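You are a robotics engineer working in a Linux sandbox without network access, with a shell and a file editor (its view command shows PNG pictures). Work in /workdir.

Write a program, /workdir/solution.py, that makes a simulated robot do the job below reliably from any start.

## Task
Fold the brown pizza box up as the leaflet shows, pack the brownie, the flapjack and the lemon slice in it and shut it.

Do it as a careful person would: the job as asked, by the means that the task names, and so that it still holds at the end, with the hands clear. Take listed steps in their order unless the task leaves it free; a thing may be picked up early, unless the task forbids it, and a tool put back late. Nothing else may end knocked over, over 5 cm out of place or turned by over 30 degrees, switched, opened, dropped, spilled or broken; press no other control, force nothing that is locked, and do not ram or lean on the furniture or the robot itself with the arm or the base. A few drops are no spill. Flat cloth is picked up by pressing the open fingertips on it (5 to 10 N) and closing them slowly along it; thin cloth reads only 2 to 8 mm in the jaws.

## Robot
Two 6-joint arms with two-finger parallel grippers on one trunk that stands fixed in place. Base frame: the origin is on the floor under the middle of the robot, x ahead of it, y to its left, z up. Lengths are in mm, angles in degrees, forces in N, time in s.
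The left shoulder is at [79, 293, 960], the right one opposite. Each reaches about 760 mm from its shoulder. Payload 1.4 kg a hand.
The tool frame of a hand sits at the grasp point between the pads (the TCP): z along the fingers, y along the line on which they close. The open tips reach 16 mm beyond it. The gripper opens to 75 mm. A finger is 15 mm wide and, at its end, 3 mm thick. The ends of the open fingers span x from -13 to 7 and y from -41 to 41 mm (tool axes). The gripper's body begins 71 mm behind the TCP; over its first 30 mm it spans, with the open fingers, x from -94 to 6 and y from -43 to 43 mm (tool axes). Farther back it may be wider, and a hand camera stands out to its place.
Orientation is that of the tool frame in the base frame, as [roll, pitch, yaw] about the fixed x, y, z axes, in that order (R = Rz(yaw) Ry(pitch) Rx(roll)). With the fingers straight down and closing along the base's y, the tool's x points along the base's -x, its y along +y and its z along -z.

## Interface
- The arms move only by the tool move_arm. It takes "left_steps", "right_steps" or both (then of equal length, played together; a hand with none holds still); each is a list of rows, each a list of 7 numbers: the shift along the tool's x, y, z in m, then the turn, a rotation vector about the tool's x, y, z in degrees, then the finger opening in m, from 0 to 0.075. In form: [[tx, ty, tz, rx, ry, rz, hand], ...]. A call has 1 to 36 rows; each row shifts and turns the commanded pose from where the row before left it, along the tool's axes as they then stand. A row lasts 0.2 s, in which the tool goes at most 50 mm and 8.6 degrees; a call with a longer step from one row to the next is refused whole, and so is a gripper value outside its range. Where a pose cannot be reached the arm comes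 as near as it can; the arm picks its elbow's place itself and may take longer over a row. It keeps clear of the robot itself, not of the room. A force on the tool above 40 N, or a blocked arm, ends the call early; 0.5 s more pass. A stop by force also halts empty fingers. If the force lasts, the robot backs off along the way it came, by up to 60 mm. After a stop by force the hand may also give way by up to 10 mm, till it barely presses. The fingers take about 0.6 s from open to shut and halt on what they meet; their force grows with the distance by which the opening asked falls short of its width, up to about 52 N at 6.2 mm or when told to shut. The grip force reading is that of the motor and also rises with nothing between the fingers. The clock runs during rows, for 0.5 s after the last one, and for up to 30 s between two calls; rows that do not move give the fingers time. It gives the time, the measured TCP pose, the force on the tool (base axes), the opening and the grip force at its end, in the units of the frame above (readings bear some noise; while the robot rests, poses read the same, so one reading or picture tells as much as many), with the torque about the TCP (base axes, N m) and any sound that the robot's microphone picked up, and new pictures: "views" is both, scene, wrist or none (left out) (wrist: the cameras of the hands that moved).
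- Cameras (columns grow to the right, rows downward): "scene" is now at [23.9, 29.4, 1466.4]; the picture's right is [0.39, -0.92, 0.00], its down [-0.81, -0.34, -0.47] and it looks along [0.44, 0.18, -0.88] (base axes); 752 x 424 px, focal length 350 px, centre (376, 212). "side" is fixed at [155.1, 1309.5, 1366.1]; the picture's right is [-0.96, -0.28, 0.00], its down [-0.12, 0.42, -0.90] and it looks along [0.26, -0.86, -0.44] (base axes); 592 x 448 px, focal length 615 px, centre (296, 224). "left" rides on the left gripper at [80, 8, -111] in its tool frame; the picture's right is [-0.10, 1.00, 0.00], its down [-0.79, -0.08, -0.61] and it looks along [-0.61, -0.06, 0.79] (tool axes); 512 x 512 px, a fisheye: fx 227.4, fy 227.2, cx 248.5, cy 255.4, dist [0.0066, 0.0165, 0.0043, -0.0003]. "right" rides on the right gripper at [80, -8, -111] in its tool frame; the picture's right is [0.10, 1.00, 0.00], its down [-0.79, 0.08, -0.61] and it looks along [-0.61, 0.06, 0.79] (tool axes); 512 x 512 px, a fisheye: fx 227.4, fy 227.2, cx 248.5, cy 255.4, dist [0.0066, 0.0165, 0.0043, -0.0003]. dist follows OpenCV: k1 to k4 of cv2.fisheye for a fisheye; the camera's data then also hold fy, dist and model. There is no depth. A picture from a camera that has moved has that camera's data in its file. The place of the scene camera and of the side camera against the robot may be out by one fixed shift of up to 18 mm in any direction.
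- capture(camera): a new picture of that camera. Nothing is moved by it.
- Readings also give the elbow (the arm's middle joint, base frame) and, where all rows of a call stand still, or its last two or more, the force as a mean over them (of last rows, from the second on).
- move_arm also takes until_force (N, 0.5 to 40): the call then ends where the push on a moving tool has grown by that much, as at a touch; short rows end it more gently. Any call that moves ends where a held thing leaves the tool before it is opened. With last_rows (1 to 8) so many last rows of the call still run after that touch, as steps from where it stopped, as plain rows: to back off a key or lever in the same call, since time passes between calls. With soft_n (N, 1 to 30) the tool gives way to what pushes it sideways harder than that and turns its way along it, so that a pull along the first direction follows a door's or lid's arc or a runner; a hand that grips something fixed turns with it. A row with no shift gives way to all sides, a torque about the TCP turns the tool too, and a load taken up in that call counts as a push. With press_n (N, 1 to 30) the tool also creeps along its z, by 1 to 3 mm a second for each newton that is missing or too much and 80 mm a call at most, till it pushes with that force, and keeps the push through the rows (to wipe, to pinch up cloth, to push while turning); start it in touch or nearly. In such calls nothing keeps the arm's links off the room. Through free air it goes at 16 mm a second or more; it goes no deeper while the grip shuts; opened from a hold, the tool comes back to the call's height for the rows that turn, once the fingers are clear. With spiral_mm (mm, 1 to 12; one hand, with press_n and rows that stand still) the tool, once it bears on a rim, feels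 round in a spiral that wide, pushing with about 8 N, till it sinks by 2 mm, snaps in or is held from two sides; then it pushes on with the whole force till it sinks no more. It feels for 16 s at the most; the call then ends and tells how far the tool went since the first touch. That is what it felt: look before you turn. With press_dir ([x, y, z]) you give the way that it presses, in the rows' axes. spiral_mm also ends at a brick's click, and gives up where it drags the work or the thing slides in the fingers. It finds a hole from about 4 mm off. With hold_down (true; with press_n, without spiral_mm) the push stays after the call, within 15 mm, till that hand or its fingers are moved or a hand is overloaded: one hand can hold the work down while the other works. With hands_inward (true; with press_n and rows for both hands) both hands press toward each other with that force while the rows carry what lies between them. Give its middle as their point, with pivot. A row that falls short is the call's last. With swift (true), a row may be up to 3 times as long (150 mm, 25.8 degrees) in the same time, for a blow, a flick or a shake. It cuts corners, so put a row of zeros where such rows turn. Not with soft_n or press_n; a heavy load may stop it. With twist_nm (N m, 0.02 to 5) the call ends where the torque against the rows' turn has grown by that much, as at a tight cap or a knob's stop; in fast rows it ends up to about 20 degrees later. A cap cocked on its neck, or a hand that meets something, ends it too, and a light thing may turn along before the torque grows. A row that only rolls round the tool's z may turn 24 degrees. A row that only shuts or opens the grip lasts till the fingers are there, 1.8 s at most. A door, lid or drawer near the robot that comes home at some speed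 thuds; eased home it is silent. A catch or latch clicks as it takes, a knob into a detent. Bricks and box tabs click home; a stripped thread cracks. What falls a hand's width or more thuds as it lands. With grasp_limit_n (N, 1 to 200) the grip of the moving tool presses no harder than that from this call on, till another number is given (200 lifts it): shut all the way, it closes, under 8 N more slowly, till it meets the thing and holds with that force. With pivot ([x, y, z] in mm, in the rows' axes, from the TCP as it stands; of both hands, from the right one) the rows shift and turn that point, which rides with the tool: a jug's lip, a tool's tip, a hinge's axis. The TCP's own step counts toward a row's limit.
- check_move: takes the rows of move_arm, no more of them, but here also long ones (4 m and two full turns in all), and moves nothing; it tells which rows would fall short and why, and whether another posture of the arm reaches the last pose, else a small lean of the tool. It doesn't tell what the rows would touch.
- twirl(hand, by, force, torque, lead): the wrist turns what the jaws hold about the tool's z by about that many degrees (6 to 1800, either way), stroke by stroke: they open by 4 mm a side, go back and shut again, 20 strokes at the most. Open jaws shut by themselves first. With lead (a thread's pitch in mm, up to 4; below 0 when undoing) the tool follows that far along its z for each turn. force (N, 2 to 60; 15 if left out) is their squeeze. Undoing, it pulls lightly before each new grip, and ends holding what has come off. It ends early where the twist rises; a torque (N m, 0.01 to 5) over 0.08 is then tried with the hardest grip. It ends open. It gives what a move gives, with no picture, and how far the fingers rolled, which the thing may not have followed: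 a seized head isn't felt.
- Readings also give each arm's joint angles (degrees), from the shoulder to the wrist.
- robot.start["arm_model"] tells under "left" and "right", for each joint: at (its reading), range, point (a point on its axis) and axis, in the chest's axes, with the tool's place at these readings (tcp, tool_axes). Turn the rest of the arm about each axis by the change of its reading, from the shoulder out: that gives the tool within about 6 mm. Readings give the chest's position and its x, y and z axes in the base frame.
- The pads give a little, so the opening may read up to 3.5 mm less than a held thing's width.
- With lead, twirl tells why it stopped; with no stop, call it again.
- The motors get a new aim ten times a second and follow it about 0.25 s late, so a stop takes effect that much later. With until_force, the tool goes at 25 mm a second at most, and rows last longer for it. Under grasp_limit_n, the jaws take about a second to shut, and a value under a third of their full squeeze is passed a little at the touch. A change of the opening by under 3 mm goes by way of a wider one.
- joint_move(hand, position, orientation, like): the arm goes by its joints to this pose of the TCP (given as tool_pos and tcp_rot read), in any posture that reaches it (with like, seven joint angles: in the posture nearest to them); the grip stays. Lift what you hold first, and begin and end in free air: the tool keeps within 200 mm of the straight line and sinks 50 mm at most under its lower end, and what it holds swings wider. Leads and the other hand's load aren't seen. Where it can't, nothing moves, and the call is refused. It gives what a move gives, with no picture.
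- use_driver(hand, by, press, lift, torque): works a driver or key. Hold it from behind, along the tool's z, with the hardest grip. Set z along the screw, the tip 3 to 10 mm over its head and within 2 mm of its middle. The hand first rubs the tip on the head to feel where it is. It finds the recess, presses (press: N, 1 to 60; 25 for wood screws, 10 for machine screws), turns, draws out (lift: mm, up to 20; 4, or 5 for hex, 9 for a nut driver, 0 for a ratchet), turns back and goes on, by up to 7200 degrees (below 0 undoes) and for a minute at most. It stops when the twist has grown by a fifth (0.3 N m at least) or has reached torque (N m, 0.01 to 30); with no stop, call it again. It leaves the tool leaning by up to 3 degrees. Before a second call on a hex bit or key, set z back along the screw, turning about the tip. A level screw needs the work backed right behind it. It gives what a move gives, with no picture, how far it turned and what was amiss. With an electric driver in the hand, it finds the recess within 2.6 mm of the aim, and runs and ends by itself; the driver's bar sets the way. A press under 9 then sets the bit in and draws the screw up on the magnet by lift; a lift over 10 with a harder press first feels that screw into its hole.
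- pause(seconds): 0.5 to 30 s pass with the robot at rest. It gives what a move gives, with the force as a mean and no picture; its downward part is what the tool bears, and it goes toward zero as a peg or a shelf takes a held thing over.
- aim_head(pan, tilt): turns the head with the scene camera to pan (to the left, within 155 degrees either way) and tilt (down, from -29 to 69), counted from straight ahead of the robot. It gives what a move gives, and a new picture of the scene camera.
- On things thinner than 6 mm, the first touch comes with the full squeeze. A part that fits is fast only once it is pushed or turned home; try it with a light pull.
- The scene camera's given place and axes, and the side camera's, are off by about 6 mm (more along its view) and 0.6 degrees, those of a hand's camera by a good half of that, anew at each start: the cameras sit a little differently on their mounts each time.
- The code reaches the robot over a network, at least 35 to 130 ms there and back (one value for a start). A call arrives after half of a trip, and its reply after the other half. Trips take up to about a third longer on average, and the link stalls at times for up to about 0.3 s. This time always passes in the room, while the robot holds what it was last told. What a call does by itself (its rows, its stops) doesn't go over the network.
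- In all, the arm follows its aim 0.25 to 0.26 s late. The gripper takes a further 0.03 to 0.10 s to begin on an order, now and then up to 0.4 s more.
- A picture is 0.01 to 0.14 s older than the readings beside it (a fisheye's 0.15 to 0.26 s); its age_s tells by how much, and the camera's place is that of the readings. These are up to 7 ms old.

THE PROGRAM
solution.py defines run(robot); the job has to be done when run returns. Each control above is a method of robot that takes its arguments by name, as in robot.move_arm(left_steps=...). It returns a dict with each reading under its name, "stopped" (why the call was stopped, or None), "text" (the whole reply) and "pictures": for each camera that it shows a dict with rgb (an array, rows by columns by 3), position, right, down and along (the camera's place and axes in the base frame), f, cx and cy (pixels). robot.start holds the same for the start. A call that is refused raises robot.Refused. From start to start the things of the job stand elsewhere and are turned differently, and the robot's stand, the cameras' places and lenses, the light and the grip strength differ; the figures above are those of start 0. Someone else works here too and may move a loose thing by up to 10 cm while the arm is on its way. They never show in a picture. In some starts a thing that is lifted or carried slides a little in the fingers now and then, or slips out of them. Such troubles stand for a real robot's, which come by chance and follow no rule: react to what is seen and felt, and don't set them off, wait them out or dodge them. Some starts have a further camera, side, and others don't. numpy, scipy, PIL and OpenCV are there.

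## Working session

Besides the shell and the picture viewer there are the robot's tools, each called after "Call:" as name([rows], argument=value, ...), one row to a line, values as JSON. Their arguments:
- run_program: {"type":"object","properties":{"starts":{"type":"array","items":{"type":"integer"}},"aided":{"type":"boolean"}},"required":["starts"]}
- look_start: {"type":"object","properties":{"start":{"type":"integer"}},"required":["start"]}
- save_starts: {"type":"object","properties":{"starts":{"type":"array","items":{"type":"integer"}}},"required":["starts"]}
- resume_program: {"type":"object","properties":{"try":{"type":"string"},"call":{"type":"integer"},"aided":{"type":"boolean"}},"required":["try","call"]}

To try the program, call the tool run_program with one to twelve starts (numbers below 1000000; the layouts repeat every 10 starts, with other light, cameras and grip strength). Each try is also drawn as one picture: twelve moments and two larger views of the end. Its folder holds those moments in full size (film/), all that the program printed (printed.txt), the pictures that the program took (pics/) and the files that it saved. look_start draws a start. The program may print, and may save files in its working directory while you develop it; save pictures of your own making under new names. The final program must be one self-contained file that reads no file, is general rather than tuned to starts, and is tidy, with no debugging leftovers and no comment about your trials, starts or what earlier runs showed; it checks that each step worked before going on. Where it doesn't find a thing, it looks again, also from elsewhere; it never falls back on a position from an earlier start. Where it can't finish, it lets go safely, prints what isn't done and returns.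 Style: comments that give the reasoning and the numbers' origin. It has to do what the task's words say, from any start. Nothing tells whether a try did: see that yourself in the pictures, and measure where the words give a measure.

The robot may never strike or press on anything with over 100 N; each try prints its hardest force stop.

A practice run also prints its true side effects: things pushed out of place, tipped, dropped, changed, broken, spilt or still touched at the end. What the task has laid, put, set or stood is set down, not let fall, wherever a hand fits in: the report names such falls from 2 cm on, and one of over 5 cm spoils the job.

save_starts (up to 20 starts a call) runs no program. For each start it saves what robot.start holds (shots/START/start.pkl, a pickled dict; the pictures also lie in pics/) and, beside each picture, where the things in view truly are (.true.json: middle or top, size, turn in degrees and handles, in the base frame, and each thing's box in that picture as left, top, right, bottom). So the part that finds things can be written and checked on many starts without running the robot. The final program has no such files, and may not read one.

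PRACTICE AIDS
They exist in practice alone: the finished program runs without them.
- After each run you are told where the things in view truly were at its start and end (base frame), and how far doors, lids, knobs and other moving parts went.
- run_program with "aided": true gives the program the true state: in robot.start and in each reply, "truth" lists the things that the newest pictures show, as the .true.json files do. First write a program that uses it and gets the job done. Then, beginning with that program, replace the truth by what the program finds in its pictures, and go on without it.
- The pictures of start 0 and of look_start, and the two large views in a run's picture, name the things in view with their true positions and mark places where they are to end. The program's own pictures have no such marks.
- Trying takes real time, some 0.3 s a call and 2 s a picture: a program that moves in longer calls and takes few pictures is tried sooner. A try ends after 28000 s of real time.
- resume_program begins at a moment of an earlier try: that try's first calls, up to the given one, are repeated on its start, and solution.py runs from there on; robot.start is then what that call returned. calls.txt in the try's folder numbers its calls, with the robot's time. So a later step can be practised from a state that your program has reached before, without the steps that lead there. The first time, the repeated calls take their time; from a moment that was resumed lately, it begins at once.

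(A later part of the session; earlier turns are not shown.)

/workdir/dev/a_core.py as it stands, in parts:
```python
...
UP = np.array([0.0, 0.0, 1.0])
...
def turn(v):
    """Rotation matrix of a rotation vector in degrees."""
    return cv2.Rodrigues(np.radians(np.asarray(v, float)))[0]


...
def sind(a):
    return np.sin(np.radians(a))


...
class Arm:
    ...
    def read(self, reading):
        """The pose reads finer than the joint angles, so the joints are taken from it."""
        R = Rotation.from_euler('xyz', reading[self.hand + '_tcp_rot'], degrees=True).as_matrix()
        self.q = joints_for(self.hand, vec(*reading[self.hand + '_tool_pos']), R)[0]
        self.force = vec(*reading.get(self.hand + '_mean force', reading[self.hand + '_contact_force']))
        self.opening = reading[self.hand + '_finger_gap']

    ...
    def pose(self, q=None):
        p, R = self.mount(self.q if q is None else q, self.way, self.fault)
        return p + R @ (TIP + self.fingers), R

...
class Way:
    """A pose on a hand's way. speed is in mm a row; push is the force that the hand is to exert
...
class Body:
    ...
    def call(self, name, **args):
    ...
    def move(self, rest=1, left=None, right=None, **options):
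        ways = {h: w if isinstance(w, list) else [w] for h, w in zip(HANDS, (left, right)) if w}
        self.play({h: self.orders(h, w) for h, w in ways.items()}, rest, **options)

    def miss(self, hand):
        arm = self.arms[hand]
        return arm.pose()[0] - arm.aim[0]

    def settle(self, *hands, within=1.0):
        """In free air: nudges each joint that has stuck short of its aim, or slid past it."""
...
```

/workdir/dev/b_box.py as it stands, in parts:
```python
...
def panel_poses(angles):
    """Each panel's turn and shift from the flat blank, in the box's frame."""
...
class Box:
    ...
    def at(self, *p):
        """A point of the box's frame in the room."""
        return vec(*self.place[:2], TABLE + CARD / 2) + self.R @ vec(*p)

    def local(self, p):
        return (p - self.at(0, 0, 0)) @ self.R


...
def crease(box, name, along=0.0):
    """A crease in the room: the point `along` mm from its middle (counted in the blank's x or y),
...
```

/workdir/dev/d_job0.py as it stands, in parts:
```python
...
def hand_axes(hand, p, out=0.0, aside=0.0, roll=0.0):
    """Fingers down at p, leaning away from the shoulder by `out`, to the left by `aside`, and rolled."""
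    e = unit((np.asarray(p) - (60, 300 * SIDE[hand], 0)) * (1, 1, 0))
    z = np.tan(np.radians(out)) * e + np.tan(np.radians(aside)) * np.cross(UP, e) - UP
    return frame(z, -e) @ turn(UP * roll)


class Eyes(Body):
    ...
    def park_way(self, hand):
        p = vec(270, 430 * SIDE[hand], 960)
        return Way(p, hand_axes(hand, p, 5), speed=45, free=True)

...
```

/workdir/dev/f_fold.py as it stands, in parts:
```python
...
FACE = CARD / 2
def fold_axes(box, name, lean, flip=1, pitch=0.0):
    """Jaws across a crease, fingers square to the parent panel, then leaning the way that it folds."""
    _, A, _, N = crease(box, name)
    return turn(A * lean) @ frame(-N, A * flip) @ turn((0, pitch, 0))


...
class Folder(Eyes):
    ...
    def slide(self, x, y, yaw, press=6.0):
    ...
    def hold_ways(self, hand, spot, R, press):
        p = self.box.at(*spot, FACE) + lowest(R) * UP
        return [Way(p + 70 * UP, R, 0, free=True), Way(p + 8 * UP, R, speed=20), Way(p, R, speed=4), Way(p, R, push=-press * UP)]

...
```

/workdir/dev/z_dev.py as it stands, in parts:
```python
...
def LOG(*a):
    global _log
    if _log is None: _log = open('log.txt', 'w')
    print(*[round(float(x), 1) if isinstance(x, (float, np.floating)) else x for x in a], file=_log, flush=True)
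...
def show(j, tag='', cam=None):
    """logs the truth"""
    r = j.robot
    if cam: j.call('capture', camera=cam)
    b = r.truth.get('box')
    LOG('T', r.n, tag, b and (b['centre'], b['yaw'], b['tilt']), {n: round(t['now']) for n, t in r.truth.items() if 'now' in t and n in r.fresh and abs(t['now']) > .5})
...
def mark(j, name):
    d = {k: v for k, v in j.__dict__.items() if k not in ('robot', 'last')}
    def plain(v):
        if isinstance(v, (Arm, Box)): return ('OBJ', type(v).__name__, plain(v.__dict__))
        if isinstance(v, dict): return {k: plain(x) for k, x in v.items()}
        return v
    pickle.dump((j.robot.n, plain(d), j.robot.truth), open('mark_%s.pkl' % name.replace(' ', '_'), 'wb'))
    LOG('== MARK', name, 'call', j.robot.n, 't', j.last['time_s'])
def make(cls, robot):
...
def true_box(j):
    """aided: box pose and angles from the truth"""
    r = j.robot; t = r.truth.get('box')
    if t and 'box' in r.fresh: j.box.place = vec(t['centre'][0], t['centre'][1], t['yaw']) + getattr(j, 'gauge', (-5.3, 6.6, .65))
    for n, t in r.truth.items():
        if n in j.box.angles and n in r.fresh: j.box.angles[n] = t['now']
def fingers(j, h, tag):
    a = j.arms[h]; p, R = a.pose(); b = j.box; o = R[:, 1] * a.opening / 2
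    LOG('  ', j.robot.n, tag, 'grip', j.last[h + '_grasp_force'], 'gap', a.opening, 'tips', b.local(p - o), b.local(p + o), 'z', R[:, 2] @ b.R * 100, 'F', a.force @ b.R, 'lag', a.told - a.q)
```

Call:
resume_program(try="032_start4", call=37, aided=true)

```text
start 4: the program ran to its end; ended at 118 s after 29 calls; force stops 0; side effects: bake box is still touched; picture: runs/034_start4/film.png
truly, at the start (base frame, mm): brown pizza box middle [389.0, 133.0, 741.0], turned -11.0 degrees; brownie middle [327.0, -165.0, 750.0], turned 137.0 degrees; brown pizza box inside top [389.0, 135.0, 743.0], turned -11.0 degrees; flapjack middle [475.0, -177.0, 750.0], turned 128.0 degrees; lemon slice middle [594.0, -144.0, 750.0], turned 126.0 degrees; brown pizza box left side middle [273.0, 156.0, 741.0], turned to 0.0 degrees (shut 90.0, open 0.0); brown pizza box back wall middle [412.0, 254.0, 741.0], turned to -0.0 degrees (shut 90.0, open 0.0); brown pizza box left back ear middle [296.0, 276.0, 741.0], turned to 0.0 degrees (shut 90.0, open 0.0); brown pizza box right side middle [505.0, 110.0, 741.0], turned to 0.0 degrees (shut 90.0, open 0.0); brown pizza box front wall middle [365.0, 12.0, 741.0], turned to -0.0 degrees (shut 90.0, open 0.0); brown pizza box left front ear middle [249.0, 35.0, 741.0], turned to -0.0 degrees (shut 90.0, open 0.0); brown pizza box right back ear middle [528.0, 230.0, 741.0], turned to 0.0 degrees (shut 90.0, open 0.0); brown pizza box wall top middle [359.0, -17.0, 741.0], turned to -0.0 degrees (shut 90.0, open 0.0); brown pizza box lid middle [435.0, 370.0, 741.0], turned to 0.0 degrees (shut 90.0, open 0.0); brown pizza box left lid wing middle [330.0, 394.0, 741.0], turned to 0.0 degrees (shut 90.0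, open 0.0); brown pizza box inner wall middle [353.0, -46.0, 741.0], turned to -0.0 degrees (shut 90.0, open 0.0)
truly, at the end (base frame, mm): brown pizza box middle [400.0, 233.0, 741.0], turned -2.0 degrees; brownie middle [327.0, -165.0, 750.0], turned 137.0 degrees; brown pizza box inside top [400.0, 235.0, 743.0], turned -2.0 degrees; flapjack middle [475.0, -177.0, 750.0], turned 128.0 degrees; lemon slice middle [594.0, -144.0, 750.0], turned 126.0 degrees; brown pizza box left side middle [282.0, 236.0, 742.0], turned to 0.1 degrees (shut 90.0, open 0.0); brown pizza box right side middle [518.0, 230.0, 741.0], turned to -0.0 degrees (shut 90.0, open 0.0); brown pizza box left front ear middle [279.0, 114.0, 742.0], turned to 0.0 degrees (shut 90.0, open 0.0); brown pizza box front wall middle [397.0, 110.0, 742.0], turned to 0.1 degrees (shut 90.0, open 0.0); brown pizza box wall top middle [396.0, 80.0, 742.0], turned to -0.1 degrees (shut 90.0, open 0.0); brown pizza box right front ear middle [515.0, 107.0, 742.0], turned to 0.1 degrees (shut 90.0, open 0.0); brown pizza box inner wall middle [395.0, 51.0, 742.0], turned to 0.1 degrees (shut 90.0, open 0.0); brown pizza box right back ear middle [521.0, 352.0, 742.0], turned to 0.0 degrees (shut 90.0, open 0.0); brown pizza box left back ear middle [285.0, 359.0, 742.0], turned to 0.1 degrees (shut 90.0, open 0.0); brown pizza box back wall middle [403.0, 356.0, 741.0], turned to 0.0 degrees (shut 90.0, open 0.0); leaflet middle [744.0, 141.0, 873.0], turned -88.0 degrees
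truly, parts that move: brown pizza box left side turns from 90 (shut) to 0 (open) degrees: 0 at the start, 0 to 0.1 on the way, 0.1 at the end; brown pizza box back wall turns from 90 (shut) to 0 (open) degrees: -0 at the start, -0 to -0 on the way, 0 at the end; brown pizza box left back ear turns from 90 (shut) to 0 (open) degrees: 0 at the start, 0 to 0.1 on the way, 0.1 at the end; brown pizza box right side turns from 90 (shut) to 0 (open) degrees: 0 at the start, 0 to 0 on the way, -0 at the end; brown pizza box front wall turns from 90 (shut) to 0 (open) degrees: -0 at the start, -0 to 0.1 on the way, 0.1 at the end; brown pizza box left front ear turns from 90 (shut) to 0 (open) degrees: -0 at the start, -0 to -0 on the way, 0 at the end; brown pizza box right back ear turns from 90 (shut) to 0 (open) degrees: 0 at the start, 0 to 0 on the way, 0 at the end; brown pizza box wall top turns from 90 (shut) to 0 (open) degrees: -0 at the start, -0.1 to -0 on the way, -0.1 at the end
```

```bash
cd /workdir/dev; ../lg 260
```

```text
 42 down grip 0.0 gap 71.9 tips [150.2 -18.6 -0.4] [78.5 -18.4 4.9] z [-7.4 0.3 -99.7] F [-0.8 0.2 6.9] lag [-0.3 2.8 1.6 -0.7 1.6 -0.4]
 43 shove grip 2.2 gap 72.1 tips [144.2 -20. -0.4] [72.2 -19.3 4.1] z [-6.2 0.2 -99.8] F [4.4 -1.2 4.4] lag [0.2 1.7 2.4 9.3 1.3 -1.2]
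 44 up grip 0.1 gap 72.1 tips [132.8 -20.4 28.4] [61. -19.8 35.6] z [-9.9 0.3 -99.5] F [-4.7 -0.2 0.2] lag [-0.1 1.1 -1.2 -0.8 0.6 0.3]
T 45 arc ([399.0, 232.0, 741.0], -2.0, 0) {}
T 47 set ([399.0, 232.0, 741.0], -2.0, 0) {}
 52 down grip 0.0 gap 71.7 tips [147.5 -19.6 -0.5] [76.1 -19.7 5.] z [-7.7 0.3 -99.7] F [-0.8 0.9 9.6] lag [0.3 3.2 0.5 -0.5 1.6 0.6]
 53 shove grip 2.5 gap 72.2 tips [142.9 -19.8 -0.3] [70.9 -20. 4.9] z [-7.2 0.3 -99.7] F [9. 0.9 4.8] lag [0.6 1.6 2.4 8.5 1.2 -1.]
 54 up grip 0.0 gap 72.1 tips [131.2 -22.2 39.6] [59.4 -21.9 45.7] z [-8.4 0.2 -99.6] F [-4.7 0.3 0.9] lag [-0.1 1.3 -0.5 -0.8 0.5 0.4]
T 55 arc ([399.0, 233.0, 741.0], -2.0, 0) {}
T 57 set ([400.0, 233.0, 741.0], -2.0, 0) {}
 61 down grip 0.1 gap 71.8 tips [150.9 -20.1 -0.4] [79.3 -20.1 4.8] z [-7.2 -0.9 -99.7] F [3.3 -0.3 8.2] lag [-0.2 2.6 1.6 -0.7 0.9 -0.3]
 62 shove grip 2.4 gap 72.4 tips [145.1 -21.9 -0.4] [72.8 -21.3 4.1] z [-6.2 -1. -99.8] F [7.9 0.2 3.4] lag [0.2 1.5 2.6 9.1 0.6 -1.2]
 63 up grip 0.0 gap 71.8 tips [104. -26. 46.1] [32.6 -25.4 53.9] z [-10.9 -1.4 -99.4] F [-3.9 0. 0.9] lag [-0.2 0.9 -1.2 -1. 0.4 0.5]
T 64 arc ([400.0, 233.0, 741.0], -2.0, 0) {}
T 66 set ([400.0, 233.0, 741.0], -2.0, 0) {}
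== MARK B call 66 t 117.8
```

```bash
cd /workdir/dev; cat > e.py <<'EOF'
def run(robot):
    j = make(Folder, robot); b = j.box; hand = 'left'; name = 'side+'; arm = j.arms[hand]; ear = 'front ear+'
    j.slide(345, 262, 0)
    j.move(right=j.park_way('right'), left=Way(b.at(-60, 0, 200), hand_axes('left', b.at(-60, 0, 200), 5), 40))
    show(j, 'slid', 'left'); true_box(j); LOG(b.place)
    mark(j, 'A')
    spot = (-45, -115)
    Rh = hand_axes('right', b.at(*spot, 0), 35, 0, 90)
    hold = j.hold_ways('right', spot, Rh, 11)
    first = True
    for tilt, shove, down in ((-5, 5.5, 3),):
        C, A, O, N = crease(b, name)
        R = fold_axes(b, name, tilt, 1, 0); jaw = turn(A * tilt) @ O
        def way(t, e, gap=50, off=0.0, z=0.0, **more):
            Q, s = panel_poses({**b.angles, name: t, ear: e})[ear]
            edge = b.at(*(Q @ (142.9, -126, 0) + s))
            return Way(edge + off * O + (z - FACE) * UP - jaw * gap / 2, R, gap, at=edge, **more)
        j.move(left=[way(0, 0, off=7, z=70, free=True), way(0, 0, off=7, z=8, speed=20)], right=hold[:2] if first else None)
        j.settle(hand)
        j.move(left=[way(0, 0, off=7, speed=4), way(0, 0, off=7, push=-down * UP)], right=hold[2:] + [Way(hold[-1].p, Rh, push=-11 * UP + 2.5 * O)] if first else None)
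        fingers(j, hand, 'down')
        j.move(left=[way(0, 0, push=-down * UP - O, speed=4), way(0, 0, push=-down * UP - shove * O)], rest=1); fingers(j, hand, 'shove')
        def arc(t):
            d = turn(A * t) @ O
            return way(t, t * .9, push=-shove * d + (1.5 + t / 30) * np.cross(A, d))
        for part in ((2, 4, 7), (10, 13, 16), (20, 24, 28), (33, 38, 43), (50, 57)):
            j.move(left=[arc(t) for t in part], rest=1); fingers(j, hand, part[-1]); LOG('miss', j.miss(hand) @ b.R); show(j, 'arc', hand)
            if np.linalg.norm(j.miss(hand)) > 25: break
        p, R1 = arm.pose()
        j.move(left=[Way(p, R1), Way(way(0, 0, off=10).p * (1, 1, 0) + (p[2] + 20) * UP, R)]); show(j, 'set', hand); true_box(j)
    mark(j, 'B')
EOF
../mk -r 032 A f_fold.py e.py && ./dry
```

```text
resume 032_start4 call 37
dry ok {'left': np.float64(12.1), 'leftlag': np.float64(9.4), 'right': np.float64(16.1), 'rightlag': np.float64(7.6)}
```

Call:
resume_program(try="032_start4", call=37, aided=true)

```text
start 4: the program crashed; ended at 105 s after 10 calls; force stops 0; side effects: bake box front is still touched; picture: runs/035_start4/film.png
truly, at the start (base frame, mm): brown pizza box middle [389.0, 133.0, 741.0], turned -11.0 degrees; brownie middle [327.0, -165.0, 750.0], turned 137.0 degrees; brown pizza box inside top [389.0, 135.0, 743.0], turned -11.0 degrees; flapjack middle [475.0, -177.0, 750.0], turned 128.0 degrees; lemon slice middle [594.0, -144.0, 750.0], turned 126.0 degrees; brown pizza box left side middle [273.0, 156.0, 741.0], turned to 0.0 degrees (shut 90.0, open 0.0); brown pizza box back wall middle [412.0, 254.0, 741.0], turned to -0.0 degrees (shut 90.0, open 0.0); brown pizza box left back ear middle [296.0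, 276.0, 741.0], turned to 0.0 degrees (shut 90.0, open 0.0); brown pizza box right side middle [505.0, 110.0, 741.0], turned to 0.0 degrees (shut 90.0, open 0.0); brown pizza box front wall middle [365.0, 12.0, 741.0], turned to -0.0 degrees (shut 90.0, open 0.0); brown pizza box left front ear middle [249.0, 35.0, 741.0], turned to -0.0 degrees (shut 90.0, open 0.0); brown pizza box right back ear middle [528.0, 230.0, 741.0], turned to 0.0 degrees (shut 90.0, open 0.0); brown pizza box wall top middle [359.0, -17.0, 741.0], turned to -0.0 degrees (shut 90.0, open 0.0); brown pizza box lid middle [435.0, 370.0, 741.0], turned to 0.0 degrees (shut 90.0, open 0.0); brown pizza box left lid wing middle [330.0, 394.0, 741.0], turned to 0.0 degrees (shut 90.0, open 0.0); brown pizza box inner wall middle [353.0, -46.0, 741.0], turned to -0.0 degrees (shut 90.0, open 0.0)
truly, at the end (base frame, mm): brown pizza box middle [370.0, 246.0, 741.0], turned -1.0 degrees; brownie middle [327.0, -165.0, 750.0], turned 137.0 degrees; brown pizza box inside top [370.0, 248.0, 743.0], turned -1.0 degrees; flapjack middle [475.0, -177.0, 750.0], turned 128.0 degrees; lemon slice middle [594.0, -144.0, 750.0], turned 126.0 degrees; brown pizza box right front ear middle [487.0, 123.0, 742.0], turned to 0.1 degrees (shut 90.0, open 0.0); brown pizza box left front ear middle [251.0, 125.0, 742.0], turned to 0.0 degrees (shut 90.0, open 0.0); brown pizza box front wall middle [369.0, 123.0, 741.0], turned to -0.0 degrees (shut 90.0, open 0.0); brown pizza box wall top middle [368.0, 93.0, 741.0], turned to -0.1 degrees (shut 90.0, open 0.0); brown pizza box inner wall middle [368.0, 64.0, 742.0], turned to 0.1 degrees (shut 90.0, open 0.0); brown pizza box right side middle [488.0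, 245.0, 742.0], turned to 0.0 degrees (shut 90.0, open 0.0); brown pizza box left side middle [252.0, 248.0, 742.0], turned to 0.1 degrees (shut 90.0, open 0.0); brown pizza box right back ear middle [490.0, 368.0, 742.0], turned to 0.0 degrees (shut 90.0, open 0.0); leaflet middle [744.0, 141.0, 873.0], turned -88.0 degrees; brown pizza box left back ear middle [254.0, 370.0, 742.0], turned to 0.1 degrees (shut 90.0, open 0.0); brown pizza box back wall middle [372.0, 370.0, 742.0], turned to -0.0 degrees (shut 90.0, open 0.0)
truly, parts that move: brown pizza box left side turns from 90 (shut) to 0 (open) degrees: 0 at the start, 0 to 0.1 on the way, 0.1 at the end; brown pizza box back wall turns from 90 (shut) to 0 (open) degrees: -0 at the start, -0 to -0 on the way, -0 at the end; brown pizza box left back ear turns from 90 (shut) to 0 (open) degrees: 0 at the start, 0 to 0.1 on the way, 0.1 at the end; brown pizza box right side turns from 90 (shut) to 0 (open) degrees: 0 at the start, 0 to 0 on the way, 0 at the end; brown pizza box front wall turns from 90 (shut) to 0 (open) degrees: -0 at the start, -0 to -0 on the way, -0 at the end; brown pizza box left front ear turns from 90 (shut) to 0 (open) degrees: -0 at the start, -0 to -0 on the way, 0 at the end; brown pizza box right back ear turns from 90 (shut) to 0 (open) degrees: 0 at the start, 0 to 0 on the way, 0 at the end; brown pizza box wall top turns from 90 (shut) to 0 (open) degrees: -0 at the start, -0.1 to -0 on the way, -0.1 at the end
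Traceback (most recent call last):
  File "solution.py", line 761, in run
    j.move(left=[way(0, 0, off=7, speed=4), way(0, 0, off=7, push=-down * UP)], right=hold[2:] + [Way(hold[-1].p, Rh, push=-11 * UP + 2.5 * O)] if first else None)
    ~~~~~~^^^^^^^^^^^^^^^^^^^^^^^^^^^^^^^^^^^^^^^^^^^^^^^^^^^^^^^^^^^^^^^^^^^^^^^^^^^^^^^^^^^^^^^^^^^^^^^^^^^^^^^^^^^^^^^^^^^^^^^^^^^^^^^^^^^^^^^^^^^^^^^^^^^^^^^^^
  File "solution.py", line 236, in move
    self.play({h: self.orders(h, w) for h, w in ways.items()}, rest, **options)
    ~~~~~~~~~^^^^^^^^^^^^^^^^^^^^^^^^^^^^^^^^^^^^^^^^^^^^^^^^^^^^^^^^^^^^^^^^^^
  File "solution.py", line 231, in play
    raise Failed('a move was cut short: %s' % (reply['stopped'] or [
<run_path>.Failed: a move was cut short: ["right hand out of reach, approached as far as the arm can: row 6 (row 6: the arm would meet the robot's body; short by 22.0 mm and 4.0 degrees)"]
```

```bash
cd /workdir/dev; ../lg 260
```

```text
 39 slid l at [-49. 238.1 2.1] miss [4.4 -0.1 0.7] lag [-0.7 0.5 1.6 -1.4 1. -0.] F [3.9 0.3 5.2] gap 0.0
 39 slid r at [-67.6 -155.2 3.1] miss [6.5 -2.8 0.6] lag [0.8 0.8 2. -0.8 -1.9 0.2] F [4.3 2.9 5.4] gap 0.0
T 42 slid ([370.0, 246.0, 742.0], -1.0, 0) {}
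[364.7 252.6 -0.3]
== MARK A call 42 t 95.4
 # 47 ["right hand out of reach, approached as far as the arm can: row 6 (row 6: the arm would meet the robot's body; short by 22.0 mm and 4.0 degrees)"]
```

```bash
cd /workdir/dev; python3 - <<'EOF'
s=open('e.py').read()
a=s.index("    j.slide"); b=s.index("    spot =")
s=s[:a]+s[b:]
s=s.replace("35, 0, 90)","30, 0, 0)").replace("(-45, -115)","(-50, -115)")
open('e.py','w').write(s)
EOF
../mk -r 035 A f_fold.py e.py && ./dry
```

```text
resume 035_start4 call 42
dry ok {'left': np.float64(11.9), 'leftlag': np.float64(9.4), 'right': np.float64(19.0), 'rightlag': np.float64(5.0)}
```

Call:
resume_program(try="035_start4", call=42, aided=true)

```text
start 4: the program ran to its end; ended at 112 s after 12 calls; force stops 0; side effects: bake box front is still touched; picture: runs/036_start4/film.png
truly, at the start (base frame, mm): brown pizza box middle [389.0, 133.0, 741.0], turned -11.0 degrees; brownie middle [327.0, -165.0, 750.0], turned 137.0 degrees; brown pizza box inside top [389.0, 135.0, 743.0], turned -11.0 degrees; flapjack middle [475.0, -177.0, 750.0], turned 128.0 degrees; lemon slice middle [594.0, -144.0, 750.0], turned 126.0 degrees; brown pizza box left side middle [273.0, 156.0, 741.0], turned to 0.0 degrees (shut 90.0, open 0.0); brown pizza box back wall middle [412.0, 254.0, 741.0], turned to -0.0 degrees (shut 90.0, open 0.0); brown pizza box left back ear middle [296.0, 276.0, 741.0], turned to 0.0 degrees (shut 90.0, open 0.0); brown pizza box right side middle [505.0, 110.0, 741.0], turned to 0.0 degrees (shut 90.0, open 0.0); brown pizza box front wall middle [365.0, 12.0, 741.0], turned to -0.0 degrees (shut 90.0, open 0.0); brown pizza box left front ear middle [249.0, 35.0,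 741.0], turned to -0.0 degrees (shut 90.0, open 0.0); brown pizza box right back ear middle [528.0, 230.0, 741.0], turned to 0.0 degrees (shut 90.0, open 0.0); brown pizza box wall top middle [359.0, -17.0, 741.0], turned to -0.0 degrees (shut 90.0, open 0.0); brown pizza box lid middle [435.0, 370.0, 741.0], turned to 0.0 degrees (shut 90.0, open 0.0); brown pizza box left lid wing middle [330.0, 394.0, 741.0], turned to 0.0 degrees (shut 90.0, open 0.0); brown pizza box inner wall middle [353.0, -46.0, 741.0], turned to -0.0 degrees (shut 90.0, open 0.0)
truly, at the end (base frame, mm): brown pizza box middle [370.0, 246.0, 742.0], turned -1.0 degrees; brownie middle [327.0, -165.0, 750.0], turned 137.0 degrees; brown pizza box inside top [370.0, 248.0, 743.0], turned -1.0 degrees; flapjack middle [475.0, -177.0, 750.0], turned 128.0 degrees; lemon slice middle [594.0, -144.0, 750.0], turned 126.0 degrees; brown pizza box right front ear middle [487.0, 122.0, 742.0], turned to 0.0 degrees (shut 90.0, open 0.0); brown pizza box left front ear middle [251.0, 125.0, 742.0], turned to 0.0 degrees (shut 90.0, open 0.0); brown pizza box front wall middle [369.0, 123.0, 741.0], turned to -0.0 degrees (shut 90.0, open 0.0); brown pizza box wall top middle [368.0, 93.0, 741.0], turned to 0.1 degrees (shut 90.0, open 0.0); brown pizza box inner wall middle [368.0, 64.0, 742.0], turned to 0.1 degrees (shut 90.0, open 0.0); brown pizza box left side middle [252.0, 248.0, 742.0], turned to 0.1 degrees (shut 90.0, open 0.0); brown pizza box right side middle [488.0, 245.0, 742.0], turned to -0.0 degrees (shut 90.0, open 0.0); leaflet middle [744.0, 141.0, 873.0], turned -88.0 degrees; brown pizza box left back ear middle [254.0, 370.0, 742.0], turned to 0.1 degrees (shut 90.0, open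 0.0); brown pizza box back wall middle [372.0, 370.0, 742.0], turned to -0.1 degrees (shut 90.0, open 0.0); brown pizza box right back ear middle [490.0, 368.0, 742.0], turned to 0.0 degrees (shut 90.0, open 0.0)
truly, parts that move: brown pizza box left side turns from 90 (shut) to 0 (open) degrees: 0 at the start, 0 to 0.1 on the way, 0.1 at the end; brown pizza box back wall turns from 90 (shut) to 0 (open) degrees: -0 at the start, -0.1 to -0 on the way, -0.1 at the end; brown pizza box left back ear turns from 90 (shut) to 0 (open) degrees: 0 at the start, 0 to 0.1 on the way, 0.1 at the end; brown pizza box right side turns from 90 (shut) to 0 (open) degrees: 0 at the start, 0 to 0.7 on the way, -0 at the end; brown pizza box front wall turns from 90 (shut) to 0 (open) degrees: -0 at the start, -0 to -0 on the way, -0 at the end; brown pizza box left front ear turns from 90 (shut) to 0 (open) degrees: -0 at the start, -0 to -0 on the way, 0 at the end; brown pizza box right back ear turns from 90 (shut) to 0 (open) degrees: 0 at the start, 0 to 0 on the way, 0 at the end; brown pizza box wall top turns from 90 (shut) to 0 (open) degrees: -0 at the start, -0.1 to 0.1 on the way, 0.1 at the end
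```

```bash
cd /workdir/dev; ../lg 260
```

```text
 47 down grip 0.0 gap 49.7 tips [150.8 -126.3 0.4] [101.3 -126.3 4.4] z [-8. 0.3 -99.7] F [-1.8 1.5 7.5] lag [0.3 2.4 1.4 -0.4 1.2 0.7]
 48 shove grip 2.1 gap 49.9 tips [143.7 -126.7 0.8] [94. -126.8 4.8] z [-8. -0.2 -99.7] F [8.5 -0.4 3.2] lag [1. 1.3 2.5 7.6 -0.2 -0.9]
 49 7 grip 2.6 gap 50.3 tips [139.3 -126.8 3.5] [89.2 -126.8 8.2] z [-9.4 0.1 -99.6] F [8.6 -0.2 -2.7] lag [0.9 -0.9 1.2 9. -1.2 -1.]
miss [-2.9 -1. -4.7]
T 50 arc ([370.0, 246.0, 742.0], -1.0, 0) {'side+': 1}
 51 16 grip 0.2 gap 49.6 tips [87.1 -118.7 8.3] [39.4 -118.2 21.6] z [-26.8 4.8 -96.2] F [3.6 -0.3 -0.7] lag [0.2 -1.5 0.8 0.5 -0.7 -0.5]
miss [-50.5 6.5 -7.8]
T 52 arc ([370.0, 246.0, 742.0], -1.0, 0) {}
T 54 set ([370.0, 246.0, 742.0], -1.0, 0) {}
== MARK B call 54 t 111.9
```

```bash
cd /workdir/runs; for r in 007 008 009 011 012 013 014 015 016 017 018 019 020 021 022 024 025 026; do echo "== $r $(grep -h "^T" $r*/log.txt | grep -o "T [0-9]* [a-z0-9]*\|{.*}" | tr -d "'\n" | sed 's/T [0-9]* / /g' | cut -c1-330)"; done
```

```text
== 007  touch{} 12{} 30{side+: 7} 60{} 90{} released{} later{} 110{} released{} 130{} released{} 150{} released{} later{}
== 008  press{} pinch{} 15{side+: 1} 30{side+: 1} 45{side+: 1} open{side+: 1} later{side+: 1}
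== 009  pinch{} 15{} 30{} 45{} open{} later{}
== 011 
== 012 
== 013 
== 014  pinch{side+: 3} 9{side+: 12} 21{side+: 2} 33{side+: 2} 48{side+: 2} open{side+: 2} later{side+: 2}
== 015  up{} open{} later{}
== 016 
== 017  pinch{side+: 3} 10{} 20{} 32{} open{} later{}
== 018  pinch{} 20{} 45{} open{} later{}
== 019  pinch{back ear-: 1} up{back ear-: 15} pinch{back ear-: 17} up{back ear-: 20} pinch{back ear-: 20} up{back ear-: 63} open{back ear-: 29} later{back ear-: 29}
== 020  90{back ear-: 90} rel{back ear-: 47} 20{back ear-: 109} rel{back ear-: 54} 40{back ear-: 130} rel{back ear-: 67} 55{back ear-: 144} rel{back ear-: 73} later{back ear-: 73}
== 021  90{back ear-: 90} rel{back ear-: 50} held{back ear-: 120} rel{back ear-: 61} held{back ear-: 119} rel{back ear-: 70} held{back ear-: 119} rel{back ear-: 70} flexed{side-: 1, back ear-: 119} rel{back ear-: 70}
== 022  up{} open{} up{} open{} up{} open{}
== 024 
== 025  up{side+: 9} up{side+: 21} up{side+: 8} open{side+: 8}
== 026  pinch{side+: 9} up{side+: 32} up{side+: 11} open{side+: 11} pinch{side+: 11} up{side+: 12} up{side+: 12} open{side+: 12} pinch{side+: 12} up{side+: 28} up{side+: 38} open{side+: 13} pinch{side+: 14}
```

```bash
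cd /workdir/dev; cat > e.py <<'EOF'
def run(robot):
    j = make(Folder, robot); b = j.box; hand = 'left'; name = 'side+'; arm = j.arms[hand]; ear = 'front ear+'
    spot = (-50, -100)
    Rh = hand_axes('right', b.at(*spot, 0), 30, 0, 0)
    hold = j.hold_ways('right', spot, Rh, 11)
    first = True
    for Y, tilt, shove, down in ((-126, -4, 2.5, 2), (-70, -4, 4, 2), (-70, 6, 4, 2)):
        C, A, O, N = crease(b, name)
        gap = 50 if tilt < 0 else 0
        R = fold_axes(b, name, tilt, 1, 0); jaw = turn(A * tilt) @ O
        def way(off=0.0, z=0.0, **more):
            edge = b.at(143.5, Y, 0)
            return Way(edge + (off + (0 if gap else 3)) * O + (z - FACE) * UP - jaw * gap / 2, R, gap, at=edge, **more)
        j.move(left=[way(off=7, z=70, free=True), way(off=7, z=8, speed=20)], right=hold[:2] if first else None)
        j.settle(hand)
        j.move(left=[way(off=7, speed=4), way(off=7, push=-down * UP)], right=hold[2:] + [Way(hold[-1].p, Rh, push=-11 * UP + 2 * O)] if first else None)
        first = False
        j.move(left=[way(push=-down * UP - O, speed=4), way(push=-down * UP - shove * O)], rest=1)
        def note(tag):
            j.call('capture', camera=hand); t = j.robot.truth; p, Rn = arm.pose()
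            LOG(tag, 'tip', b.local(p + jaw * arm.opening / 2), 'grip', j.last['left_grasp_force'], 'side %.1f ear %.1f' % (t[name]['now'], t[ear]['now']), 'lag', arm.told - arm.q)
        note('shove')
        for z in (1, 4, 6, 8, 10, 12, 14, 16, 19, 22, 26):
            j.move(left=way(z=z, push=-shove * O), rest=0); note(z)
            if np.linalg.norm(j.miss(hand)[:2]) > 12: break
        p, R1 = arm.pose()
        j.move(left=[Way(p, R1), way(off=10, z=40)])
EOF
../mk -r 035 A f_fold.py e.py && ./dry 2>&1 | tail -1
```

```text
resume 035_start4 call 42
dry ok {'left': np.float64(11.9), 'leftlag': np.float64(7.3), 'right': np.float64(18.7), 'rightlag': np.float64(5.1)}
```

Call:
resume_program(try="035_start4", call=42, aided=true)

```text
start 4: the program ran to its end; ended at 150 s after 72 calls; force stops 0; side effects: bake box front is still touched; picture: runs/037_start4/film.png
truly, at the start (base frame, mm): brown pizza box middle [389.0, 133.0, 741.0], turned -11.0 degrees; brownie middle [327.0, -165.0, 750.0], turned 137.0 degrees; brown pizza box inside top [389.0, 135.0, 743.0], turned -11.0 degrees; flapjack middle [475.0, -177.0, 750.0], turned 128.0 degrees; lemon slice middle [594.0, -144.0, 750.0], turned 126.0 degrees; brown pizza box left side middle [273.0, 156.0, 741.0], turned to 0.0 degrees (shut 90.0, open 0.0); brown pizza box back wall middle [412.0, 254.0, 741.0], turned to -0.0 degrees (shut 90.0, open 0.0); brown pizza box left back ear middle [296.0, 276.0, 741.0], turned to 0.0 degrees (shut 90.0, open 0.0); brown pizza box right side middle [505.0, 110.0, 741.0], turned to 0.0 degrees (shut 90.0, open 0.0); brown pizza box front wall middle [365.0, 12.0, 741.0], turned to -0.0 degrees (shut 90.0, open 0.0);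 brown pizza box left front ear middle [249.0, 35.0, 741.0], turned to -0.0 degrees (shut 90.0, open 0.0); brown pizza box right back ear middle [528.0, 230.0, 741.0], turned to 0.0 degrees (shut 90.0, open 0.0); brown pizza box wall top middle [359.0, -17.0, 741.0], turned to -0.0 degrees (shut 90.0, open 0.0); brown pizza box lid middle [435.0, 370.0, 741.0], turned to 0.0 degrees (shut 90.0, open 0.0); brown pizza box left lid wing middle [330.0, 394.0, 741.0], turned to 0.0 degrees (shut 90.0, open 0.0); brown pizza box inner wall middle [353.0, -46.0, 741.0], turned to -0.0 degrees (shut 90.0, open 0.0)
truly, at the end (base frame, mm): brown pizza box middle [369.0, 248.0, 742.0], turned 0.0 degrees; brownie middle [327.0, -165.0, 750.0], turned 137.0 degrees; brown pizza box inside top [369.0, 250.0, 743.0], turned 0.0 degrees; flapjack middle [475.0, -177.0, 750.0], turned 128.0 degrees; lemon slice middle [594.0, -144.0, 750.0], turned 126.0 degrees; brown pizza box left front ear middle [251.0, 125.0, 742.0], turned to 0.3 degrees (shut 90.0, open 0.0); brown pizza box front wall middle [369.0, 125.0, 741.0], turned to 0.2 degrees (shut 90.0, open 0.0); brown pizza box right front ear middle [487.0, 126.0, 742.0], turned to 0.6 degrees (shut 90.0, open 0.0); brown pizza box wall top middle [369.0, 95.0, 741.0], turned to -0.0 degrees (shut 90.0, open 0.0); brown pizza box right side middle [487.0, 249.0, 742.0], turned to -0.0 degrees (shut 90.0, open 0.0); brown pizza box inner wall middle [370.0, 65.0, 742.0], turned to 0.1 degrees (shut 90.0, open 0.0); brown pizza box left side middle [251.0, 248.0, 742.0], turned to 0.6 degrees (shut 90.0, open 0.0); brown pizza box right back ear middle [486.0, 371.0, 742.0], turned to 0.0 degrees (shut 90.0, open 0.0);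 leaflet middle [744.0, 141.0, 873.0], turned -88.0 degrees; brown pizza box left back ear middle [250.0, 370.0, 742.0], turned to 0.1 degrees (shut 90.0, open 0.0); brown pizza box back wall middle [368.0, 371.0, 742.0], turned to -0.5 degrees (shut 90.0, open 0.0)
truly, parts that move: brown pizza box left side turns from 90 (shut) to 0 (open) degrees: 0 at the start, 0 to 0.6 on the way, 0.6 at the end; brown pizza box back wall turns from 90 (shut) to 0 (open) degrees: -0 at the start, -0.5 to -0 on the way, -0.5 at the end; brown pizza box left back ear turns from 90 (shut) to 0 (open) degrees: 0 at the start, 0 to 0.1 on the way, 0.1 at the end; brown pizza box right side turns from 90 (shut) to 0 (open) degrees: 0 at the start, 0 to 9.8 on the way, -0 at the end; brown pizza box front wall turns from 90 (shut) to 0 (open) degrees: -0 at the start, -0 to 0.3 on the way, 0.2 at the end; brown pizza box left front ear turns from 90 (shut) to 0 (open) degrees: -0 at the start, -0 to 0.3 on the way, 0.3 at the end; brown pizza box right back ear turns from 90 (shut) to 0 (open) degrees: 0 at the start, 0 to 0 on the way, 0 at the end; brown pizza box wall top turns from 90 (shut) to 0 (open) degrees: -0 at the start, -0.1 to -0 on the way, -0 at the end
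```

```bash
cd /workdir/dev; ../lg 260
```

```text
shove tip [144.6 -126.9 1.1] grip 0.2 side 0.0 ear 0.0 lag [1. 0.1 1.7 3.2 -0.2 0.1]
1 tip [142.6 -127. 2.] grip 0.9 side 0.0 ear 0.0 lag [0.9 -0.6 1.1 3.5 -0.8 -0.1]
4 tip [140.8 -127.1 4.3] grip 0.8 side 0.2 ear 3.0 lag [0.8 -0.9 0.3 3.5 -0.7 -0.]
6 tip [130.8 -128.6 7.6] grip 0.0 side 0.4 ear 0.6 lag [0.3 -1.1 0.4 0.8 -0.7 -0.1]
shove tip [141.8 -69.6 0.9] grip 1.6 side -0.0 ear 0.6 lag [0.6 0.5 1.8 5. 0.6 -0.7]
1 tip [140.9 -70.1 1.6] grip 1.2 side -0.0 ear 0.6 lag [0.6 -0.2 1.3 5.5 0.1 -0.7]
4 tip [141.1 -70. 4.9] grip 1.5 side 3.2 ear 0.6 lag [0.5 -0.5 1. 5.4 -0.1 -0.7]
6 tip [141.3 -70. 5.2] grip 1.8 side 3.2 ear 0.6 lag [0.5 -0.7 0.5 5.6 -0.1 -0.8]
8 tip [141.2 -69.9 5.4] grip 1.9 side 3.3 ear 0.6 lag [0.6 -0.9 0.3 6. -0.1 -0.8]
10 tip [141.2 -70.1 5.5] grip 2.0 side 3.4 ear 0.6 lag [0.5 -1.1 0.2 6.3 -0.1 -0.8]
12 tip [141.2 -70. 5.8] grip 1.7 side 3.4 ear 0.6 lag [0.5 -1.3 0.2 6.6 -0.2 -0.8]
14 tip [141.2 -69.9 6.] grip 1.9 side 3.6 ear 0.6 lag [0.5 -1.5 0.1 6.9 -0.2 -0.8]
16 tip [141. -69.7 7.1] grip 2.3 side 4.8 ear 0.6 lag [0.5 -1.5 -0.1 7.2 -0.2 -0.8]
19 tip [140.9 -69.6 8.5] grip 2.5 side 6.2 ear 0.6 lag [0.5 -1.6 -0.2 7.5 -0.3 -0.8]
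22 tip [113.3 -65.4 15.4] grip 0.1 side 0.4 ear 0.6 lag [0.4 -1.5 -0.3 1.2 -0.4 -0.8]
shove tip [148.2 -68.7 0.6] grip 42.9 side 0.4 ear 0.6 lag [0.8 0.4 1.8 5.9 0.4 -0.7]
1 tip [143.9 -68.8 1.2] grip 43.0 side 0.4 ear 0.6 lag [0.7 -0.3 1.4 5.2 -0.1 -0.8]
4 tip [144.2 -69. 1.6] grip 42.8 side 0.4 ear 0.6 lag [0.7 -0.6 0.7 6.1 -0.1 -0.8]
6 tip [144. -68.7 3.] grip 42.9 side 1.5 ear 0.6 lag [0.7 -0.7 0.3 6.1 -0.2 -0.8]
8 tip [144. -68.7 3.9] grip 43.2 side 2.7 ear 0.6 lag [0.7 -1. 0.4 5.9 -0.3 -0.8]
10 tip [143.9 -68.7 4.1] grip 42.5 side 2.7 ear 0.6 lag [0.7 -1.2 0.4 6.2 -0.4 -0.7]
12 tip [144. -68.5 4.3] grip 43.2 side 2.8 ear 0.6 lag [0.6 -1.5 0.4 6.5 -0.5 -0.7]
14 tip [144. -68.4 5.3] grip 43.0 side 3.8 ear 0.6 lag [0.7 -1.6 0.3 6.7 -0.5 -0.7]
16 tip [144. -68.4 7.] grip 42.7 side 5.2 ear 0.6 lag [0.7 -1.7 0.4 6.6 -0.5 -0.7]
19 tip [143.3 -68.1 8.8] grip 42.8 side 7.1 ear 0.6 lag [0.6 -1.7 0.1 6.9 -0.7 -0.7]
22 tip [143. -67.2 10.8] grip 43.5 side 8.7 ear 0.6 lag [0.6 -1.7 0. 7.2 -0.9 -0.7]
26 tip [142.7 -66.7 13.7] grip 43.1 side 9.8 ear 0.6 lag [0.6 -1.9 0.1 7.1 -1.1 -0.7]
```

```bash
cd /workdir/dev; cat > e.py <<'EOF'
def run(robot):
    j = make(Folder, robot); b = j.box; hand = 'left'; name = 'side+'; arm = j.arms[hand]; ear = 'front ear+'
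    spot = (-50, -70)
    Rh = hand_axes('right', b.at(*spot, 0), 30, 0, 0)
    hold = j.hold_ways('right', spot, Rh, 13)
    first = True
    for Y, tilt, shove, down in ((-60, -8, 6, 2), (-60, 2, 6, 2)):
        C, A, O, N = crease(b, name, Y); L = 53.2
        R = fold_axes(b, name, tilt, 1, 0); jaw = turn(A * tilt) @ O
        def way(t=0, off=0.0, z=0.0, **more):
            edge = C + turn(A * t) @ O * L
            return Way(edge + (off + 3) * O + (z - FACE) * UP, R, 0, at=edge, **more)
        j.move(left=[way(off=7, z=70, free=True), way(off=7, z=8, speed=20)], right=hold[:2] if first else None)
        j.settle(hand)
        j.move(left=[way(off=7, speed=4), way(off=7, push=-down * UP)], right=hold[2:] + [Way(hold[-1].p, Rh, push=-13 * UP + 3 * O)] if first else None)
        first = False
        j.move(left=[way(push=-down * UP - O, speed=4), way(push=-down * UP - shove * O)], rest=1)
        def note(tag):
            j.call('capture', camera=hand); t = j.robot.truth; p, Rn = arm.pose(); a = t[name]['now']
            LOG(tag, 'tip', b.local(p), 'side %.1f rel %.1f' % (a, b.local(p)[2] - L * sind(a)), 'lag', arm.told - arm.q, t['box']['centre'])
        note('shove')
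        for t in (3, 8, 13, 18, 24, 30, 37, 45, 53):
            d = turn(A * t) @ O
            j.move(left=way(t, z=4, push=-shove * d + min(t * .25, 2.2 + t * .05) * np.cross(A, d)), rest=0); note(t)
            if np.linalg.norm(j.miss(hand)[:2]) > 20: break
        p, R1 = arm.pose()
        j.move(left=[Way(p, R1), way(off=10, z=50)]); note('set')
        if j.robot.truth[name]['now'] > 4: break
EOF
../mk -r 035 A f_fold.py e.py && ./dry 2>&1 | tail -1
```

```text
resume 035_start4 call 42
dry ok {'left': np.float64(8.8), 'leftlag': np.float64(11.8), 'right': np.float64(18.3), 'rightlag': np.float64(6.1)}
```

Call:
resume_program(try="035_start4", call=42, aided=true)

```text
start 4: the program crashed; ended at 100 s after 1 calls; force stops 0; side effects: none; picture: runs/038_start4/film.png
truly, at the start (base frame, mm): brown pizza box middle [389.0, 133.0, 741.0], turned -11.0 degrees; brownie middle [327.0, -165.0, 750.0], turned 137.0 degrees; brown pizza box inside top [389.0, 135.0, 743.0], turned -11.0 degrees; flapjack middle [475.0, -177.0, 750.0], turned 128.0 degrees; lemon slice middle [594.0, -144.0, 750.0], turned 126.0 degrees; brown pizza box left side middle [273.0, 156.0, 741.0], turned to 0.0 degrees (shut 90.0, open 0.0); brown pizza box back wall middle [412.0, 254.0, 741.0], turned to -0.0 degrees (shut 90.0, open 0.0); brown pizza box left back ear middle [296.0, 276.0, 741.0], turned to 0.0 degrees (shut 90.0, open 0.0); brown pizza box right side middle [505.0, 110.0, 741.0], turned to 0.0 degrees (shut 90.0, open 0.0); brown pizza box front wall middle [365.0, 12.0, 741.0], turned to -0.0 degrees (shut 90.0, open 0.0); brown pizza box left front ear middle [249.0, 35.0, 741.0], turned to -0.0 degrees (shut 90.0, open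 0.0); brown pizza box right back ear middle [528.0, 230.0, 741.0], turned to 0.0 degrees (shut 90.0, open 0.0); brown pizza box wall top middle [359.0, -17.0, 741.0], turned to -0.0 degrees (shut 90.0, open 0.0); brown pizza box lid middle [435.0, 370.0, 741.0], turned to 0.0 degrees (shut 90.0, open 0.0); brown pizza box left lid wing middle [330.0, 394.0, 741.0], turned to 0.0 degrees (shut 90.0, open 0.0); brown pizza box inner wall middle [353.0, -46.0, 741.0], turned to -0.0 degrees (shut 90.0, open 0.0)
truly, at the end (base frame, mm): brown pizza box middle [370.0, 246.0, 742.0], turned -1.0 degrees; brownie middle [327.0, -165.0, 750.0], turned 137.0 degrees; brown pizza box inside top [370.0, 248.0, 743.0], turned -1.0 degrees; flapjack middle [475.0, -177.0, 750.0], turned 128.0 degrees; lemon slice middle [594.0, -144.0, 750.0], turned 126.0 degrees; brown pizza box right side middle [488.0, 245.0, 742.0], turned to 0.0 degrees (shut 90.0, open 0.0); brown pizza box right front ear middle [487.0, 122.0, 742.0], turned to 0.1 degrees (shut 90.0, open 0.0); brown pizza box front wall middle [369.0, 123.0, 742.0], turned to 0.0 degrees (shut 90.0, open 0.0); brown pizza box wall top middle [368.0, 93.0, 742.0], turned to -0.1 degrees (shut 90.0, open 0.0); brown pizza box left front ear middle [251.0, 125.0, 742.0], turned to 0.0 degrees (shut 90.0, open 0.0); brown pizza box inner wall middle [368.0, 64.0, 742.0], turned to 0.1 degrees (shut 90.0, open 0.0); brown pizza box left side middle [252.0, 248.0, 742.0], turned to 0.1 degrees (shut 90.0, open 0.0); brown pizza box right back ear middle [490.0, 368.0, 742.0], turned to 0.0 degrees (shut 90.0, open 0.0); leaflet middle [744.0, 141.0, 873.0], turned -88.0 degrees; brown pizza box back wall middle [372.0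, 370.0, 742.0], turned to -0.0 degrees (shut 90.0, open 0.0); brown pizza box left back ear middle [254.0, 370.0, 742.0], turned to 0.1 degrees (shut 90.0, open 0.0)
truly, parts that move: brown pizza box left side turns from 90 (shut) to 0 (open) degrees: 0 at the start, 0 to 0.1 on the way, 0.1 at the end; brown pizza box back wall turns from 90 (shut) to 0 (open) degrees: -0 at the start, -0 to -0 on the way, -0 at the end; brown pizza box left back ear turns from 90 (shut) to 0 (open) degrees: 0 at the start, 0 to 0.1 on the way, 0.1 at the end; brown pizza box right side turns from 90 (shut) to 0 (open) degrees: 0 at the start, 0 to 0 on the way, 0 at the end; brown pizza box front wall turns from 90 (shut) to 0 (open) degrees: -0 at the start, -0 to -0 on the way, 0 at the end; brown pizza box left front ear turns from 90 (shut) to 0 (open) degrees: -0 at the start, -0 to -0 on the way, 0 at the end; brown pizza box right back ear turns from 90 (shut) to 0 (open) degrees: 0 at the start, 0 to 0 on the way, 0 at the end; brown pizza box wall top turns from 90 (shut) to 0 (open) degrees: -0 at the start, -0.1 to -0 on the way, -0.1 at the end
Traceback (most recent call last):
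  File "solution.py", line 754, in run
    j.move(left=[way(off=7, z=70, free=True), way(off=7, z=8, speed=20)], right=hold[:2] if first else None)
    ~~~~~~^^^^^^^^^^^^^^^^^^^^^^^^^^^^^^^^^^^^^^^^^^^^^^^^^^^^^^^^^^^^^^^^^^^^^^^^^^^^^^^^^^^^^^^^^^^^^^^^^^
  File "solution.py", line 236, in move
    self.play({h: self.orders(h, w) for h, w in ways.items()}, rest, **options)
    ~~~~~~~~~^^^^^^^^^^^^^^^^^^^^^^^^^^^^^^^^^^^^^^^^^^^^^^^^^^^^^^^^^^^^^^^^^^
  File "solution.py", line 231, in play
    raise Failed('a move was cut short: %s' % (reply['stopped'] or [
<run_path>.Failed: a move was cut short: ['left hand out of reach, approached as far as the arm can: row 19 (row 19: the arm would meet the other arm; short by 10.0 mm and 0.0 degrees)', 'right hand out of reach, approached as far as the arm can: row 19 (row 19: the arm would meet the other arm; short by 24.0 mm and 3.0 degrees)']
```

```bash
cd /workdir/dev; ../lg 260
```

```text
 # 43 ['left hand out of reach, approached as far as the arm can: row 19 (row 19: the arm would meet the other arm; short by 10.0 mm and 0.0 degrees)', 'right hand out of reach, approached as far as the arm can: row 19 (row 19: the arm would meet the other a
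```

```bash
cd /workdir/dev; sed -i 's/spot = (-50, -70)/spot = (-50, -95)/; s/((-60, -8, 6, 2), (-60, 2, 6, 2))/((-70, -7, 6, 2), (-70, 2, 6, 2))/; s/, 30, 0, 0)/, 36, 0, 0)/' e.py
../mk -r 035 A f_fold.py e.py && ./dry 2>&1 | tail -1
```

```text
resume 035_start4 call 42
dry ok {'left': np.float64(10.7), 'leftlag': np.float64(11.8), 'right': np.float64(19.3), 'rightlag': np.float64(7.4)}
```

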